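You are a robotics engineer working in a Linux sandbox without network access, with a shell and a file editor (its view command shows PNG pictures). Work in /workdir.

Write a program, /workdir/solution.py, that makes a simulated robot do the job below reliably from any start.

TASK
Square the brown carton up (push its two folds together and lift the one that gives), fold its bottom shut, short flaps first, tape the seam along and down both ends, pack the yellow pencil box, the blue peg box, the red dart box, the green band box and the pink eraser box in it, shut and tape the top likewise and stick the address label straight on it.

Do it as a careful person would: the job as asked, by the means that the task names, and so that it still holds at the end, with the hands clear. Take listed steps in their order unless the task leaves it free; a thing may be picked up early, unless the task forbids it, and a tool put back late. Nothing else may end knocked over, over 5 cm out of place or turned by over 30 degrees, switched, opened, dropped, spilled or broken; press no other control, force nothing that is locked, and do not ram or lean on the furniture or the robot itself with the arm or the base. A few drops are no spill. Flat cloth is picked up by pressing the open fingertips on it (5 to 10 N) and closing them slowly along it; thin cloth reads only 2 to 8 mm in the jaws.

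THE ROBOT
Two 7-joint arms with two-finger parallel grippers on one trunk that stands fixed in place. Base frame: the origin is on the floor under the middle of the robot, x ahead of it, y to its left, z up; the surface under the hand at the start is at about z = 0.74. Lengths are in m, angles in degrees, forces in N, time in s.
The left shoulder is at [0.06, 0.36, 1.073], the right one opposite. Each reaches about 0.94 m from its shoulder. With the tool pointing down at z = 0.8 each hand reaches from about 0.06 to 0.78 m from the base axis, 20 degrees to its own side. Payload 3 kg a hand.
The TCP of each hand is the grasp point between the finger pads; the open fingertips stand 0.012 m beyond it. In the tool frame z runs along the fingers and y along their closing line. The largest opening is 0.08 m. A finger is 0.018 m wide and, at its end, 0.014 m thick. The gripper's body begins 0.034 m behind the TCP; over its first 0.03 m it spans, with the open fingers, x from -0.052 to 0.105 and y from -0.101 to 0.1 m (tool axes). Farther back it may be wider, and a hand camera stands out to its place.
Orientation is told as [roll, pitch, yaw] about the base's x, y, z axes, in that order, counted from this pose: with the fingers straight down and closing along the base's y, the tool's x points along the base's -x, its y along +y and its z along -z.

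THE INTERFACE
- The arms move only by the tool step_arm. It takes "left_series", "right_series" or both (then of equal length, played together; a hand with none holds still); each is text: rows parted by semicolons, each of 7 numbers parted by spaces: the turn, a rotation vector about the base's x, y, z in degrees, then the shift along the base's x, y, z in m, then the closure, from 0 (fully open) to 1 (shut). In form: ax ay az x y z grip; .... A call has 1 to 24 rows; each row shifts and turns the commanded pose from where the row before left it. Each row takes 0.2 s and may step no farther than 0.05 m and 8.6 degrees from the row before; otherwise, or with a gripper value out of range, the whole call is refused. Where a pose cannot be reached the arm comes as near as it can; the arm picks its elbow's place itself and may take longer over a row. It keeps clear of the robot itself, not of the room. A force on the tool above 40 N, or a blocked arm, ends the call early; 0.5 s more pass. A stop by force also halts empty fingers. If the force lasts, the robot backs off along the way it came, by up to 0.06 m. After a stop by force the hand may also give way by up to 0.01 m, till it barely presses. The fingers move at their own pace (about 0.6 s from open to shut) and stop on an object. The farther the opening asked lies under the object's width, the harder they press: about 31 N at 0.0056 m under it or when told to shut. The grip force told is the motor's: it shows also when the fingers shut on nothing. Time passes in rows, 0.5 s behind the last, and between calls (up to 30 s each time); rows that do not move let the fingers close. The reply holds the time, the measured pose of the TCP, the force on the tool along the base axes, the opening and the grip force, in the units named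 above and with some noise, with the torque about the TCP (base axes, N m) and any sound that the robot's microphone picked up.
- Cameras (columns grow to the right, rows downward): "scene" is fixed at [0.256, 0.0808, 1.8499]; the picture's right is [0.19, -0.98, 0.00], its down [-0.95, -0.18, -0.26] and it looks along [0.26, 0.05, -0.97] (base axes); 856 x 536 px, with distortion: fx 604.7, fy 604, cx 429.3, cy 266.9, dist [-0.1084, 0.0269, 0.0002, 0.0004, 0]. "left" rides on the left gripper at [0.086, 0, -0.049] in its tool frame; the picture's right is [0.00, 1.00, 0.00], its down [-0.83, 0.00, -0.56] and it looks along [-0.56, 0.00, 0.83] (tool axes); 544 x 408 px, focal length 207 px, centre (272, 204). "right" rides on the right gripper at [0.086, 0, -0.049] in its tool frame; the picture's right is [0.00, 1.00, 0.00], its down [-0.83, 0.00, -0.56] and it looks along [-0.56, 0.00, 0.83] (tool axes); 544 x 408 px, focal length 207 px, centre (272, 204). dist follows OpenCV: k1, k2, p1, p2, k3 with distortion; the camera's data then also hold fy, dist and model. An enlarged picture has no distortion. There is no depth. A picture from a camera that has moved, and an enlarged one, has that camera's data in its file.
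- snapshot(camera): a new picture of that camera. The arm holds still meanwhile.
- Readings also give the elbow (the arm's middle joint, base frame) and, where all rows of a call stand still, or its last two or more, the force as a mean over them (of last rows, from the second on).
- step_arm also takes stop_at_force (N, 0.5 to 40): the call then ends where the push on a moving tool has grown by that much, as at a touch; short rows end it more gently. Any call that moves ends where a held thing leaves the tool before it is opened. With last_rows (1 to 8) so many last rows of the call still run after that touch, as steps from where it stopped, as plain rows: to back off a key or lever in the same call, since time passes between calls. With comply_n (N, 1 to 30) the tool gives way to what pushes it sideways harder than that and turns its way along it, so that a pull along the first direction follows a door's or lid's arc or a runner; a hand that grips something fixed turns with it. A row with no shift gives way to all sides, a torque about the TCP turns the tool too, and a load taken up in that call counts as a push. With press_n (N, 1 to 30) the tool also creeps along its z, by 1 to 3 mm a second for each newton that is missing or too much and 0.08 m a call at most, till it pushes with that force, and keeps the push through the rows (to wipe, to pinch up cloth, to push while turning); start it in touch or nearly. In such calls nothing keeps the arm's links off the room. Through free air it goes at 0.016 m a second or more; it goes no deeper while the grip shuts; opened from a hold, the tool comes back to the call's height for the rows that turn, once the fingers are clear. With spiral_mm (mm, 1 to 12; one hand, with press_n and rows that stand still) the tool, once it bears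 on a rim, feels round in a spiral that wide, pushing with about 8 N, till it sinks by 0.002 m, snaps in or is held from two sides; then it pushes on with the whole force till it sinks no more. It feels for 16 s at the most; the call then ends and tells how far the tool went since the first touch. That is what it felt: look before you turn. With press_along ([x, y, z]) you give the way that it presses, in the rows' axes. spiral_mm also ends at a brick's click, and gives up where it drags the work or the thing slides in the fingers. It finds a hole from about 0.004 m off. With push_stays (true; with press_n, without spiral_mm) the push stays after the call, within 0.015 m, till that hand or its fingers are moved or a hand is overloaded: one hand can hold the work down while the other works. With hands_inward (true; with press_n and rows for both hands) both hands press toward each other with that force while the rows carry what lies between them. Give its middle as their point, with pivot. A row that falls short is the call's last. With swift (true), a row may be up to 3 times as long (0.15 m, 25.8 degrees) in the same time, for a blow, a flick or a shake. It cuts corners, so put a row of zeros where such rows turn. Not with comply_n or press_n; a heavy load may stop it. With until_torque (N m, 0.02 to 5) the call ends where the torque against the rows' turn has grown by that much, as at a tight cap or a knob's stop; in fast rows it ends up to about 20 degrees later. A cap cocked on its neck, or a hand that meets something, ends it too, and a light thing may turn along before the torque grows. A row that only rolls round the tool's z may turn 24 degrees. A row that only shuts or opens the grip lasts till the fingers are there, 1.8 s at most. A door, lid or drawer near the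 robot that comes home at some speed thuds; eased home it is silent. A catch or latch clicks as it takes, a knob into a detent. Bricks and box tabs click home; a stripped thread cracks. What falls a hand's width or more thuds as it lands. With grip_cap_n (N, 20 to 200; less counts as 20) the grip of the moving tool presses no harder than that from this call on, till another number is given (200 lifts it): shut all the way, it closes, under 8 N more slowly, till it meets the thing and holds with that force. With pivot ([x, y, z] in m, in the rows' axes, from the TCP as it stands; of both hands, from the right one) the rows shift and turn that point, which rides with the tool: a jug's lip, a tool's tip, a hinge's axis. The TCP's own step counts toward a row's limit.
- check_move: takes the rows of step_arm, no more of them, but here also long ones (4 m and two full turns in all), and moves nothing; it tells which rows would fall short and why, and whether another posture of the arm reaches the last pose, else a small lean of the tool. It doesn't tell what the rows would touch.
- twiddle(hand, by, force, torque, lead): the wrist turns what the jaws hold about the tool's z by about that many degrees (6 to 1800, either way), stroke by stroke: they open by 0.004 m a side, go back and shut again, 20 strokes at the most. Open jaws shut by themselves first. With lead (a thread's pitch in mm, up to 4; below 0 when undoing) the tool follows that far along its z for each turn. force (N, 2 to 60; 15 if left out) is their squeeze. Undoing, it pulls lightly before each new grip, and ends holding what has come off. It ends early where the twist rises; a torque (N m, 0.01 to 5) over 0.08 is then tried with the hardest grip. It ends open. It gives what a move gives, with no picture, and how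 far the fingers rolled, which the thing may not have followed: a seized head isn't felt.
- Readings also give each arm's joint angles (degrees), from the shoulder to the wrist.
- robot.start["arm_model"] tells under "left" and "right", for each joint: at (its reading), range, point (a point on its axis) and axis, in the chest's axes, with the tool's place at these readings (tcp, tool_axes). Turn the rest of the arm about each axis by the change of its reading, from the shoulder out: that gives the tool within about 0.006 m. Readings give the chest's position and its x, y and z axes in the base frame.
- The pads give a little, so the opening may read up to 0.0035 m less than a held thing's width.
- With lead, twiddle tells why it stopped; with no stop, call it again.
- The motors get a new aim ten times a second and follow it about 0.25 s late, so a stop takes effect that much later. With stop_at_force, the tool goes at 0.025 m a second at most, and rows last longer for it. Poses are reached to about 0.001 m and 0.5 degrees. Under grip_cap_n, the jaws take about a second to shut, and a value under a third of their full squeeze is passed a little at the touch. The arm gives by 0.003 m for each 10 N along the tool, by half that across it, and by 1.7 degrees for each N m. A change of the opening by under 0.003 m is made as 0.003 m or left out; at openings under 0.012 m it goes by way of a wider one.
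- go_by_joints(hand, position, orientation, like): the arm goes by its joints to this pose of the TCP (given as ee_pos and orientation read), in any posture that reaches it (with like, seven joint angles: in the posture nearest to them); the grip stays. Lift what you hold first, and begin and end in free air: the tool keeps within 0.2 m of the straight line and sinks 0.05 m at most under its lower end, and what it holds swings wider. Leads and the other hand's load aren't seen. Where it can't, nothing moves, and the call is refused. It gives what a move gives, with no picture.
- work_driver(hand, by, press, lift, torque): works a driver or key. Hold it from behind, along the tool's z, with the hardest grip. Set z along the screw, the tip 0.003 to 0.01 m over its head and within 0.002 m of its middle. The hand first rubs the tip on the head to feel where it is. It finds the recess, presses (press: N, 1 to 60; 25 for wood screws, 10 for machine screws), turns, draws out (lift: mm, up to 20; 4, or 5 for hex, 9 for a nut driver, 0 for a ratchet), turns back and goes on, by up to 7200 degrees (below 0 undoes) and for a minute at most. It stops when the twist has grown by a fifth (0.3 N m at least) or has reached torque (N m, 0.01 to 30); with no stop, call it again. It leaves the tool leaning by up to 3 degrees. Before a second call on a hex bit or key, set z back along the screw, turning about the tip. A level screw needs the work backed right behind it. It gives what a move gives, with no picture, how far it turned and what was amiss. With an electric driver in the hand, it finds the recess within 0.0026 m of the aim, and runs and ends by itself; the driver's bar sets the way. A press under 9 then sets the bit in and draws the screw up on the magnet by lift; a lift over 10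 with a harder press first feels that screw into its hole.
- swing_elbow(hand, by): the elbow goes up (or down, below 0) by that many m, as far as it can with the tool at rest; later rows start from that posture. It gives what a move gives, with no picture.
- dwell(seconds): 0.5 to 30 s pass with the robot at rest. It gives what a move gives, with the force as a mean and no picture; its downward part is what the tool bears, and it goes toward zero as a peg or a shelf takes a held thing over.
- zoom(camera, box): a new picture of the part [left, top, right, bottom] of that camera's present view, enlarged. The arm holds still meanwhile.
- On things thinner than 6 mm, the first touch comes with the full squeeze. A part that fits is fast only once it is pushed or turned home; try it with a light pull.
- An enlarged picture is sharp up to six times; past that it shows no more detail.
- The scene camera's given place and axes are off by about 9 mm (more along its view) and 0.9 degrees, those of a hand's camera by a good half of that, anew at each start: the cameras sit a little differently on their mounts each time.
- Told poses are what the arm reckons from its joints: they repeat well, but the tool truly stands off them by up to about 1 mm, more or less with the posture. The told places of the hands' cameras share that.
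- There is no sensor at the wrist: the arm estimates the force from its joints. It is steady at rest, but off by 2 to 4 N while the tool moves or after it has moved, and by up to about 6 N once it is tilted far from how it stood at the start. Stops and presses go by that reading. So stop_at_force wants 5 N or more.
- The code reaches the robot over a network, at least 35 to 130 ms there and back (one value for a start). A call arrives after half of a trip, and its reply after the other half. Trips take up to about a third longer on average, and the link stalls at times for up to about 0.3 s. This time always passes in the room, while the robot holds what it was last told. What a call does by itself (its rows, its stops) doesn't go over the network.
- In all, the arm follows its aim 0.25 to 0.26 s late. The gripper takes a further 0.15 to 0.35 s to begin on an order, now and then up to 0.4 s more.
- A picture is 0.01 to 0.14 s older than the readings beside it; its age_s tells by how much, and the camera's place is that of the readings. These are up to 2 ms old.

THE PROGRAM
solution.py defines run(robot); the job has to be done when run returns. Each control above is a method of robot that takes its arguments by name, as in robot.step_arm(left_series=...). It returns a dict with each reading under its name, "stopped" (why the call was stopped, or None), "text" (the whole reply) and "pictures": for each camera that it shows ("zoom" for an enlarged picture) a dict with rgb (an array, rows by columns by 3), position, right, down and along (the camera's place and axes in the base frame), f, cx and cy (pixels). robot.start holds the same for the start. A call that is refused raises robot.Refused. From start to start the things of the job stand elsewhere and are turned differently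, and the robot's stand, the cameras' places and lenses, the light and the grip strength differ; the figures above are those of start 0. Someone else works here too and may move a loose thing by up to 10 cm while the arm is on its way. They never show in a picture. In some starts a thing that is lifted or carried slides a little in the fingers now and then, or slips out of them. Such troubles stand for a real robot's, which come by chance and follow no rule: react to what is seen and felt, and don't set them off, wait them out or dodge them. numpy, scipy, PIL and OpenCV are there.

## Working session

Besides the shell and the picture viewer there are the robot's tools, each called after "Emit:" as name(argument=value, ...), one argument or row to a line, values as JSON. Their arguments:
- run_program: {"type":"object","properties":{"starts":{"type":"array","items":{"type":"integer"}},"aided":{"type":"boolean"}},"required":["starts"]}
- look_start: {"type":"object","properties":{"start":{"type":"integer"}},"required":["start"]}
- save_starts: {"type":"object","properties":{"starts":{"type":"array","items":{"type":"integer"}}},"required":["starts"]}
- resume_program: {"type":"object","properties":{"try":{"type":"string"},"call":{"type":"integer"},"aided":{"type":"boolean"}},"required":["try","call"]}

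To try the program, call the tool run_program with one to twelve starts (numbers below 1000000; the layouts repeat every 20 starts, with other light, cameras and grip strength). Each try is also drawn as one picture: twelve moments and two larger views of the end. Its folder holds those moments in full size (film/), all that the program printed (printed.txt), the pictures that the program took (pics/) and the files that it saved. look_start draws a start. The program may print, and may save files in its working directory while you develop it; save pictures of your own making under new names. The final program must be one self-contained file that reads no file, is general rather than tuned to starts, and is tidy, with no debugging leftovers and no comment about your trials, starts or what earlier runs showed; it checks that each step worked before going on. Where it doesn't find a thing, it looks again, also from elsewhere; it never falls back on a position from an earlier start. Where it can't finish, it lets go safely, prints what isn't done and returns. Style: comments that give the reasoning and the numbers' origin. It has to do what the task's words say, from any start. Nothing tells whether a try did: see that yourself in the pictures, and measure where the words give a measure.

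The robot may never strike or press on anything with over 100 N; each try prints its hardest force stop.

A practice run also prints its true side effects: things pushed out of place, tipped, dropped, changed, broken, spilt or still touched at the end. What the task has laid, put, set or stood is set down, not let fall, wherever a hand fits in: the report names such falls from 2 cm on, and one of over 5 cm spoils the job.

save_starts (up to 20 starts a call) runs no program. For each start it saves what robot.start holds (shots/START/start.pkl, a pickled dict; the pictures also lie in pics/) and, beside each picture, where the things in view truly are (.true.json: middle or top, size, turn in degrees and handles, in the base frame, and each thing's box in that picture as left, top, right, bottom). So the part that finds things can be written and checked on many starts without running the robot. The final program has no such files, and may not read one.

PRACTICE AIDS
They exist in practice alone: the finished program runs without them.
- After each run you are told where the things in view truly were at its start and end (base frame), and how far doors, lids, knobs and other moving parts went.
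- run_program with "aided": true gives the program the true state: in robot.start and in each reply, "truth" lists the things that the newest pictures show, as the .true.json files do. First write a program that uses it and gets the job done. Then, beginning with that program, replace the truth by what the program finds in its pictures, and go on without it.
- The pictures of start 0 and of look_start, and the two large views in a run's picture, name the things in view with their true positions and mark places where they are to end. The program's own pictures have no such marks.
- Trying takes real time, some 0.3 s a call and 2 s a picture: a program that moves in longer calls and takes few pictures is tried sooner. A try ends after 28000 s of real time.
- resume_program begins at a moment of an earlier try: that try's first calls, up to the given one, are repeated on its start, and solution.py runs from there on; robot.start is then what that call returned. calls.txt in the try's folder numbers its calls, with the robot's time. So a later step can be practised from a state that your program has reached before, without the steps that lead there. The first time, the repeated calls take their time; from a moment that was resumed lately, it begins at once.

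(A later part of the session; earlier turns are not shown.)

View /workdir/pics/m.png

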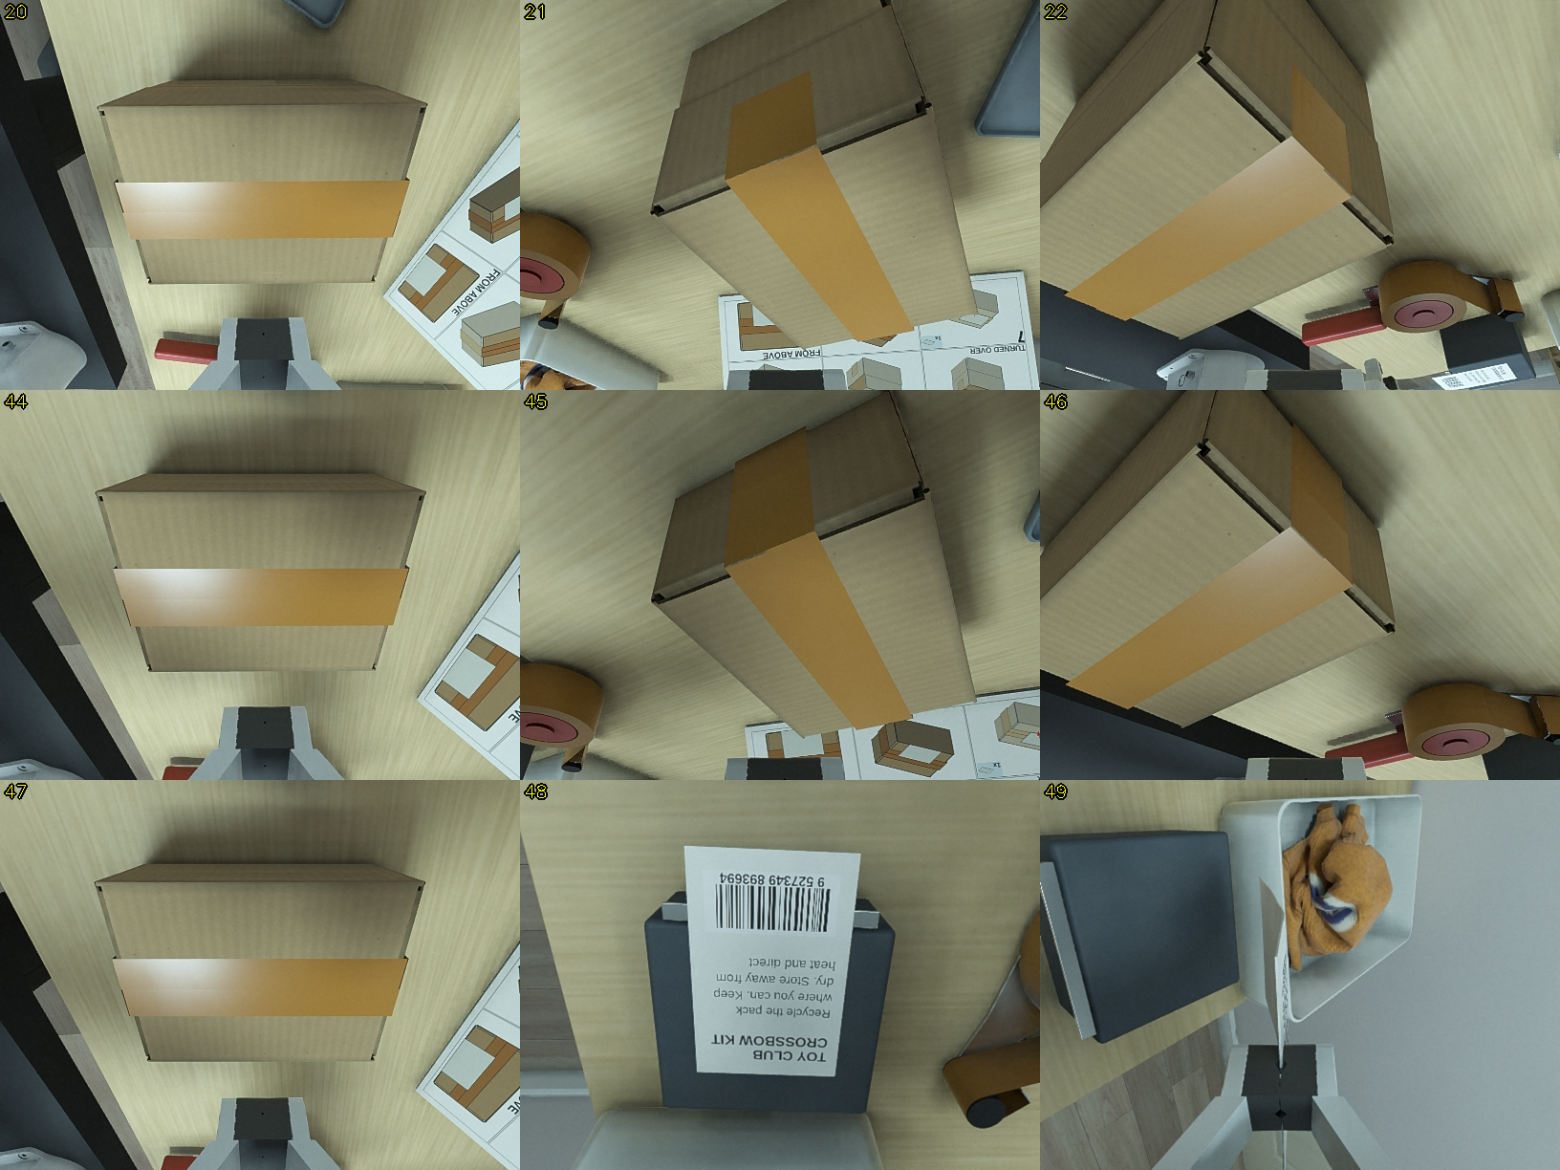

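Emit:
run_program(
  starts=[11,13,0,5,18],
  aided=true,
)

```text
start 11: the program ran to its end; ended at 384 s after 237 calls; force stops 0; side effects: none; picture: runs/080_start11/film.png
truly, at the start (base frame, m): brown carton middle [0.445, 0.065, 0.742], turned -50.0 degrees; yellow pencil box middle [0.645, 0.355, 0.754], turned -102.0 degrees; brown carton inside top [0.415, 0.039, 0.813], turned -50.0 degrees; blue peg box middle [0.562, 0.376, 0.76], turned -102.0 degrees; red dart box middle [0.479, 0.391, 0.755], turned -102.0 degrees; green band box middle [0.588, 0.256, 0.761], turned -102.0 degrees; pink eraser box middle [0.49, 0.277, 0.757], turned -102.0 degrees; address label middle [0.484, -0.485, 0.815], turned -77.0 degrees; brown carton back wall middle [0.536, -0.042, 0.751], turned to 178.0 degrees (shut 90.0, open 0.0); brown carton back bottom flap middle [0.474, -0.094, 0.751], turned to 0.0 degrees (shut 90.0, open 0.0); brown carton back top flap middle [0.598, 0.011, 0.751], turned to 0.0 degrees (shut 90.0, open 0.0); red tape gun middle [0.493, -0.31, 0.769], turned -1.0 degrees; brown carton front bottom flap middle [0.384, 0.012, 0.742], turned to 0.0 degrees (shut 90.0, open 0.0); carton leaflet middle [0.831, 0.004, 0.873], turned -90.0 degrees; brown carton left wall middle [0.426, 0.088, 0.748], turned to 2.0 degrees (shut 90.0, open 0.0); grey stock tray middle [0.552, 0.327, 0.746], turned -102.0 degrees
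truly, at the end (base frame, m): brown carton middle [0.492, 0.118, 0.844], turned -67.0 degrees; yellow pencil box middle [0.645, 0.355, 0.754], turned -102.0 degrees; brown carton inside top [0.556, 0.067, 0.843], turned -67.0 degrees; blue peg box middle [0.562, 0.376, 0.76], turned -102.0 degrees; red dart box middle [0.479, 0.391, 0.755], turned -102.0 degrees; green band box middle [0.588, 0.256, 0.761], turned -102.0 degrees; pink eraser box middle [0.49, 0.277, 0.757], turned -102.0 degrees; address label middle [0.484, -0.485, 0.815], turned -77.0 degrees; brown carton back top flap middle [0.473, -0.046, 0.843], turned to 0.4 degrees (shut 90.0, open 0.0); brown carton right top flap middle [0.449, 0.021, 0.945], turned to 1.2 degrees (shut 90.0, open 0.0); brown carton front top flap middle [0.417, 0.085, 0.844], turned to 1.0 degrees (shut 90.0, open 0.0); brown carton back wall middle [0.548, -0.014, 0.843], turned to 90.3 degrees (shut 90.0, open 0.0); brown carton right wall middle [0.52, 0.051, 0.945], turned to 89.7 degrees (shut 90.0, open 0.0); brown carton left top flap middle [0.448, 0.022, 0.742], turned to 1.1 degrees (shut 90.0, open 0.0); brown carton back bottom flap middle [0.576, 0.036, 0.844], turned to 90.1 degrees (shut 90.0, open 0.0); brown carton front bottom flap middle [0.548, 0.103, 0.844], turned to 90.2 degrees (shut 90.0, open 0.0)
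truly, parts that move: brown carton back wall turns from 90 (shut) to 0 (open) degrees: 178 at the start, 45 to 178 on the way, 90.3 at the end; brown carton back bottom flap turns from 90 (shut) to 0 (open) degrees: 0 at the start, -0.7 to 90.3 on the way, 90.1 at the end; brown carton back top flap turns from 90 (shut) to 0 (open) degrees: 0 at the start, -0.4 to 1.1 on the way, 0.4 at the end; brown carton front bottom flap turns from 90 (shut) to 0 (open) degrees: 0 at the start, -1.2 to 90.3 on the way, 90.2 at the end; brown carton left wall turns from 90 (shut) to 0 (open) degrees: 2 at the start, 2 to 135 on the way, 89.7 at the end; brown carton left bottom flap turns from 90 (shut) to 0 (open) degrees: 0 at the start, 0 to 109.5 on the way, 89.9 at the end; brown carton left top flap turns from 90 (shut) to 0 (open) degrees: 0 at the start, 0 to 1.1 on the way, 1.1 at the end; brown carton front top flap turns from 90 (shut) to 0 (open) degrees: 0 at the start, -0.2 to 2.7 on the way, 1 at the end
ABORT the fingers missed the flap

start 13: the program ran to its end; ended at 633 s after 411 calls; force stops 1, the hardest at 64 N; side effects: kit carton back top is still touched; kit carton front top is still touched; kit gun is still touched; picture: runs/080_start13/film.png
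truly, at the start (base frame, m): brown carton middle [0.528, 0.043, 0.742], turned -107.0 degrees; yellow pencil box middle [0.638, 0.315, 0.754], turned -155.0 degrees; brown carton inside top [0.49, 0.054, 0.813], turned -107.0 degrees; blue peg box middle [0.605, 0.394, 0.76], turned -155.0 degrees; red dart box middle [0.566, 0.469, 0.755], turned -155.0 degrees; green band box middle [0.525, 0.3, 0.761], turned -155.0 degrees; pink eraser box middle [0.482, 0.391, 0.757], turned -155.0 degrees; address label middle [0.537, -0.5, 0.815], turned -92.0 degrees; grey stock tray middle [0.56, 0.372, 0.746], turned -155.0 degrees; brown carton back top flap middle [0.566, -0.114, 0.751], turned to 0.0 degrees (shut 90.0, open 0.0); brown carton back wall middle [0.488, -0.091, 0.751], turned to 178.0 degrees (shut 90.0, open 0.0); brown carton left bottom flap middle [0.463, 0.094, 0.748], turned to 0.0 degrees (shut 90.0, open 0.0); brown carton back bottom flap middle [0.41, -0.068, 0.751], turned to 0.0 degrees (shut 90.0, open 0.0); red tape gun middle [0.564, -0.296, 0.769], turned -8.0 degrees; brown carton front bottom flap middle [0.45, 0.066, 0.742], turned to 0.0 degrees (shut 90.0, open 0.0); brown carton front top flap middle [0.606, 0.02, 0.742], turned to 0.0 degrees (shut 90.0, open 0.0)
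truly, at the end (base frame, m): brown carton middle [0.493, 0.127, 0.788], turned -2.0 degrees; yellow pencil box middle [0.537, 0.054, 0.758], turned 88.0 degrees; brown carton inside top [0.491, 0.055, 0.749], turned -2.0 degrees; blue peg box middle [0.49, 0.056, 0.76], turned 88.0 degrees; red dart box middle [0.442, 0.055, 0.759], turned 84.0 degrees; green band box middle [0.535, 0.054, 0.785], turned 88.0 degrees; pink eraser box middle [0.447, 0.056, 0.783], turned 89.0 degrees; address label middle [0.537, -0.5, 0.815], turned -92.0 degrees; brown carton left top flap middle [0.425, 0.057, 0.83], turned to 89.5 degrees (shut 90.0, open 0.0); red tape gun middle [0.565, -0.314, 0.769], turned -11.0 degrees; brown carton left wall middle [0.39, 0.058, 0.788], turned to 89.4 degrees (shut 90.0, open 0.0); brown carton back top flap middle [0.491, 0.019, 0.835], turned to 87.7 degrees (shut 90.0, open 0.0); brown carton front top flap middle [0.492, 0.091, 0.836], turned to 87.5 degrees (shut 90.0, open 0.0); brown carton left bottom flap middle [0.425, 0.057, 0.746], turned to 89.6 degrees (shut 90.0, open 0.0); brown carton back wall middle [0.49, -0.017, 0.788], turned to 90.6 degrees (shut 90.0, open 0.0); brown carton back bottom flap middle [0.491, 0.019, 0.742], turned to 89.2 degrees (shut 90.0, open 0.0)
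truly, parts that move: brown carton back top flap turns from 90 (shut) to 0 (open) degrees: 0 at the start, -0.3 to 90.3 on the way, 87.7 at the end; brown carton back wall turns from 90 (shut) to 0 (open) degrees: 178 at the start, 45 to 178 on the way, 90.6 at the end; brown carton left bottom flap turns from 90 (shut) to 0 (open) degrees: 0 at the start, 0 to 109 on the way, 89.6 at the end; brown carton back bottom flap turns from 90 (shut) to 0 (open) degrees: 0 at the start, -1.3 to 90.3 on the way, 89.2 at the end; brown carton front bottom flap turns from 90 (shut) to 0 (open) degrees: 0 at the start, -1.3 to 90.3 on the way, 89.2 at the end; brown carton front top flap turns from 90 (shut) to 0 (open) degrees: 0 at the start, 0 to 90.1 on the way, 87.5 at the end; brown carton left wall turns from 90 (shut) to 0 (open) degrees: 2 at the start, 2 to 135 on the way, 89.4 at the end; brown carton left top flap turns from 90 (shut) to 0 (open) degrees: 0 at the start, 0 to 108.6 on the way, 89.5 at the end
!! what the right hand held has slipped out of it
!! what the right hand held has slipped out of it
!! what the left hand held has slipped out of it green band box [0.5242 0.3    0.868 ]
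!! what the right hand held has slipped out of it
ABORT the arm was stopped: stopped in row 8 (right hand): the force on the tool passed its limit at 64 N (the readings are from after the stop); the commanded pose is now the measured one

start 0: the program ran to its end; ended at 657 s after 388 calls; force stops 0; side effects: none; picture: runs/080_start0/film.png
truly, at the start (base frame, m): brown carton middle [0.496, 0.184, 0.742], turned -113.0 degrees; yellow pencil box middle [0.42, 0.548, 0.754], turned 28.0 degrees; brown carton inside top [0.459, 0.199, 0.813], turned -113.0 degrees; blue peg box middle [0.457, 0.472, 0.76], turned 28.0 degrees; red dart box middle [0.5, 0.398, 0.755], turned 28.0 degrees; green band box middle [0.532, 0.569, 0.761], turned 28.0 degrees; pink eraser box middle [0.58, 0.481, 0.757], turned 28.0 degrees; address label middle [0.494, -0.353, 0.815], turned -66.0 degrees; brown carton front top flap middle [0.571, 0.152, 0.742], turned to 0.0 degrees (shut 90.0, open 0.0); brown carton left top flap middle [0.579, 0.182, 0.748], turned to 0.0 degrees (shut 90.0, open 0.0); brown carton back top flap middle [0.517, 0.023, 0.751], turned to 0.0 degrees (shut 90.0, open 0.0); brown carton left wall middle [0.507, 0.212, 0.748], turned to 2.0 degrees (shut 90.0, open 0.0); brown carton back wall middle [0.442, 0.055, 0.751], turned to 178.0 degrees (shut 90.0, open 0.0); grey stock tray middle [0.501, 0.495, 0.746], turned 28.0 degrees; brown carton left bottom flap middle [0.436, 0.242, 0.748], turned to 0.0 degrees (shut 90.0, open 0.0); brown carton front bottom flap middle [0.421, 0.215, 0.742], turned to 0.0 degrees (shut 90.0, open 0.0)
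truly, at the end (base frame, m): brown carton middle [0.466, 0.121, 0.787], turned -5.0 degrees; yellow pencil box middle [0.508, 0.046, 0.757], turned -94.0 degrees; brown carton inside top [0.46, 0.05, 0.748], turned -5.0 degrees; blue peg box middle [0.457, 0.05, 0.759], turned -95.0 degrees; red dart box middle [0.412, 0.055, 0.758], turned -95.0 degrees; green band box middle [0.503, 0.045, 0.784], turned -95.0 degrees; pink eraser box middle [0.415, 0.056, 0.782], turned -96.0 degrees; address label middle [0.494, -0.353, 0.815], turned -66.0 degrees; red tape gun middle [0.492, -0.158, 0.769], turned -6.0 degrees; brown carton left top flap middle [0.394, 0.055, 0.829], turned to 90.0 degrees (shut 90.0, open 0.0); brown carton back wall middle [0.454, -0.022, 0.787], turned to 90.1 degrees (shut 90.0, open 0.0); brown carton left wall middle [0.358, 0.058, 0.787], turned to 89.9 degrees (shut 90.0, open 0.0); brown carton front top flap middle [0.463, 0.086, 0.833], turned to 90.3 degrees (shut 90.0, open 0.0); brown carton back top flap middle [0.457, 0.013, 0.833], turned to 90.1 degrees (shut 90.0, open 0.0); label feeder middle [0.518, -0.342, 0.777], turned -66.0 degrees; brown carton back bottom flap middle [0.457, 0.013, 0.742], turned to 90.0 degrees (shut 90.0, open 0.0)
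truly, parts that move: brown carton front top flap turns from 90 (shut) to 0 (open) degrees: 0 at the start, 0 to 90.3 on the way, 90.3 at the end; brown carton left top flap turns from 90 (shut) to 0 (open) degrees: 0 at the start, 0 to 107.8 on the way, 90 at the end; brown carton back top flap turns from 90 (shut) to 0 (open) degrees: 0 at the start, -0.3 to 90.3 on the way, 90.1 at the end; brown carton left wall turns from 90 (shut) to 0 (open) degrees: 2 at the start, 2 to 135 on the way, 89.9 at the end; brown carton back wall turns from 90 (shut) to 0 (open) degrees: 178 at the start, 45 to 178 on the way, 90.1 at the end; brown carton left bottom flap turns from 90 (shut) to 0 (open) degrees: 0 at the start, 0 to 110 on the way, 89.7 at the end; brown carton front bottom flap turns from 90 (shut) to 0 (open) degrees: 0 at the start, -1.2 to 90.3 on the way, 90 at the end; brown carton back bottom flap turns from 90 (shut) to 0 (open) degrees: 0 at the start, -1.3 to 90.3 on the way, 90 at the end
ABORT the left arm finds no clear way to [0.58 0.07 0.96]

start 5: the program ran to its end; ended at 754 s after 445 calls; force stops 0; side effects: none; picture: runs/080_start5/film.png
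truly, at the start (base frame, m): brown carton middle [0.428, 0.02, 0.742], turned -90.0 degrees; yellow pencil box middle [0.495, 0.38, 0.754], turned 58.0 degrees; brown carton inside top [0.388, 0.02, 0.813], turned -90.0 degrees; blue peg box middle [0.566, 0.333, 0.76], turned 58.0 degrees; red dart box middle [0.639, 0.29, 0.755], turned 58.0 degrees; green band box middle [0.582, 0.454, 0.761], turned 58.0 degrees; pink eraser box middle [0.667, 0.401, 0.757], turned 58.0 degrees; address label middle [0.472, -0.485, 0.815], turned -90.0 degrees; brown carton back top flap middle [0.509, -0.12, 0.751], turned to 0.0 degrees (shut 90.0, open 0.0); brown carton back wall middle [0.428, -0.12, 0.751], turned to 178.0 degrees (shut 90.0, open 0.0); brown carton right top flap middle [0.505, -0.15, 0.744], turned to -0.0 degrees (shut 90.0, open 0.0); brown carton front top flap middle [0.509, 0.02, 0.742], turned to 0.0 degrees (shut 90.0, open 0.0); brown carton right wall middle [0.428, -0.15, 0.744], turned to 2.0 degrees (shut 90.0, open 0.0); brown carton left top flap middle [0.505, 0.05, 0.748], turned to 0.0 degrees (shut 90.0, open 0.0); brown carton left wall middle [0.428, 0.05, 0.748], turned to 2.0 degrees (shut 90.0, open 0.0); brown carton back bottom flap middle [0.347, -0.12, 0.751], turned to 0.0 degrees (shut 90.0, open 0.0)
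truly, at the end (base frame, m): brown carton middle [0.443, 0.12, 0.787], turned -2.0 degrees; yellow pencil box middle [0.486, 0.046, 0.757], turned 88.0 degrees; brown carton inside top [0.441, 0.049, 0.748], turned -2.0 degrees; blue peg box middle [0.438, 0.047, 0.76], turned 88.0 degrees; red dart box middle [0.393, 0.051, 0.758], turned 88.0 degrees; green band box middle [0.483, 0.046, 0.784], turned -92.0 degrees; pink eraser box middle [0.396, 0.051, 0.782], turned 88.0 degrees; address label middle [0.442, 0.022, 0.835], turned -92.0 degrees; label feeder middle [0.498, -0.485, 0.777], turned -90.0 degrees; red tape gun middle [0.455, -0.296, 0.769], turned 0.0 degrees; brown carton front top flap middle [0.442, 0.085, 0.833], turned to 90.1 degrees (shut 90.0, open 0.0); grey stock tray middle [0.592, 0.375, 0.746], turned 58.0 degrees; brown carton left top flap middle [0.375, 0.051, 0.829], turned to 89.8 degrees (shut 90.0, open 0.0); brown carton right top flap middle [0.507, 0.046, 0.829], turned to 89.8 degrees (shut 90.0, open 0.0); brown carton back top flap middle [0.44, 0.012, 0.833], turned to 90.1 degrees (shut 90.0, open 0.0); brown carton left wall middle [0.339, 0.052, 0.787], turned to 89.6 degrees (shut 90.0, open 0.0)
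truly, parts that move: brown carton back top flap turns from 90 (shut) to 0 (open) degrees: 0 at the start, -0.2 to 90.3 on the way, 90.1 at the end; brown carton back wall turns from 90 (shut) to 0 (open) degrees: 178 at the start, 45 to 178 on the way, 90.4 at the end; brown carton right top flap turns from 90 (shut) to 0 (open) degrees: -0 at the start, -0 to 108.7 on the way, 89.8 at the end; brown carton front top flap turns from 90 (shut) to 0 (open) degrees: 0 at the start, 0 to 90.3 on the way, 90.1 at the end; brown carton right wall turns from 90 (shut) to 0 (open) degrees: 2 at the start, 2 to 135 on the way, 89.6 at the end; brown carton left top flap turns from 90 (shut) to 0 (open) degrees: 0 at the start, 0 to 108.8 on the way, 89.8 at the end; brown carton left wall turns from 90 (shut) to 0 (open) degrees: 2 at the start, 2 to 135 on the way, 89.6 at the end; brown carton back bottom flap turns from 90 (shut) to 0 (open) degrees: 0 at the start, -1.5 to 90.3 on the way, 90 at the end

start 18: the program ran to its end; ended at 334 s after 217 calls; force stops 0; side effects: kit carton back bottom is still touched; kit carton front bottom is still touched; picture: runs/080_start18/film.png
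truly, at the start (base frame, m): brown carton middle [0.463, -0.007, 0.742], turned -121.0 degrees; yellow pencil box middle [0.343, 0.403, 0.754], turned 8.0 degrees; brown carton inside top [0.429, 0.014, 0.813], turned -121.0 degrees; blue peg box middle [0.351, 0.319, 0.76], turned 8.0 degrees; red dart box middle [0.365, 0.235, 0.755], turned 8.0 degrees; green band box middle [0.456, 0.383, 0.761], turned 8.0 degrees; pink eraser box middle [0.469, 0.284, 0.757], turned 8.0 degrees; address label middle [0.469, -0.471, 0.815], turned -83.0 degrees; grey stock tray middle [0.401, 0.325, 0.746], turned 8.0 degrees; carton leaflet middle [0.79, 0.03, 0.873], turned -89.0 degrees; brown carton left top flap middle [0.545, -0.02, 0.748], turned to 0.0 degrees (shut 90.0, open 0.0); brown carton front top flap middle [0.533, -0.048, 0.742], turned to 0.0 degrees (shut 90.0, open 0.0); brown carton back top flap middle [0.462, -0.168, 0.751], turned to 0.0 degrees (shut 90.0, open 0.0); brown carton left wall middle [0.479, 0.019, 0.748], turned to 2.0 degrees (shut 90.0, open 0.0); red tape gun middle [0.469, -0.3, 0.769], turned -1.0 degrees; brown carton right top flap middle [0.443, -0.192, 0.744], turned to -0.0 degrees (shut 90.0, open 0.0)
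truly, at the end (base frame, m): yellow pencil box middle [0.343, 0.403, 0.754], turned 8.0 degrees; brown carton inside top [0.475, 0.062, 0.896], turned -180.0 degrees; blue peg box middle [0.351, 0.319, 0.76], turned 8.0 degrees; red dart box middle [0.365, 0.235, 0.755], turned 8.0 degrees; green band box middle [0.456, 0.383, 0.761], turned 8.0 degrees; pink eraser box middle [0.469, 0.284, 0.757], turned 8.0 degrees; address label middle [0.469, -0.471, 0.815], turned -83.0 degrees; brown carton right bottom flap middle [0.408, 0.061, 0.898], turned to 90.0 degrees (shut 90.0, open 0.0); brown carton right wall middle [0.373, 0.061, 0.856], turned to 89.7 degrees (shut 90.0, open 0.0); brown carton back bottom flap middle [0.474, 0.025, 0.902], turned to 90.3 degrees (shut 90.0, open 0.0); brown carton front bottom flap middle [0.475, 0.098, 0.902], turned to 90.3 degrees (shut 90.0, open 0.0); brown carton back wall middle [0.475, -0.01, 0.856], turned to 90.3 degrees (shut 90.0, open 0.0); red tape gun middle [0.437, -0.287, 0.769], turned -6.0 degrees; brown carton left bottom flap middle [0.541, 0.062, 0.898], turned to 90.0 degrees (shut 90.0, open 0.0); brown carton right top flap middle [0.373, 0.061, 0.779], turned to 0.4 degrees (shut 90.0, open 0.0); brown carton back top flap middle [0.475, -0.01, 0.775], turned to 0.2 degrees (shut 90.0, open 0.0)
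truly, parts that move: brown carton left top flap turns from 90 (shut) to 0 (open) degrees: 0 at the start, 0 to 0 on the way, 0 at the end; brown carton front top flap turns from 90 (shut) to 0 (open) degrees: 0 at the start, 0 to 2.4 on the way, 1.3 at the end; brown carton back top flap turns from 90 (shut) to 0 (open) degrees: 0 at the start, -0.1 to 0.4 on the way, 0.2 at the end; brown carton left wall turns from 90 (shut) to 0 (open) degrees: 2 at the start, 2 to 135 on the way, 89.6 at the end; brown carton right top flap turns from 90 (shut) to 0 (open) degrees: -0 at the start, -0 to 0.5 on the way, 0.4 at the end; brown carton back wall turns from 90 (shut) to 0 (open) degrees: 178 at the start, 45 to 178 on the way, 90.3 at the end; brown carton right wall turns from 90 (shut) to 0 (open) degrees: 2 at the start, 2 to 135 on the way, 89.7 at the end; brown carton back bottom flap turns from 90 (shut) to 0 (open) degrees: 0 at the start, -1.2 to 90.3 on the way, 90.3 at the end
ABORT the right arm finds no clear way to [ 0.39 -0.3   0.84]
```

```bash
cd /workdir; ls; ls dev; wc -l dev/*.py
```

```text
dev
pics
runs
shots
show_true.py
solution.py
start0
b.sh
col.py
core.py
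devlib.py
dry.py
dryall.sh
dryjob.py
e.sh
fake.py
job.py
keep.py
kin.py
lay.py
mk.sh
mont.py
motion.py
off.py
pv.py
rect.py
st1.py
st2.py
state.py
stub.py
things.py
vis.py
vision.py
xlib.py
    58 dev/col.py
   191 dev/core.py
    72 dev/devlib.py
     3 dev/dry.py
    37 dev/dryjob.py
    27 dev/fake.py
   664 dev/job.py
    45 dev/keep.py
    75 dev/kin.py
     6 dev/lay.py
    23 dev/mont.py
   198 dev/motion.py
    11 dev/off.py
    17 dev/pv.py
     6 dev/rect.py
    88 dev/st1.py
    49 dev/st2.py
     4 dev/state.py
    75 dev/stub.py
    73 dev/things.py
     9 dev/vis.py
   105 dev/vision.py
   119 dev/xlib.py
  1955 total
```

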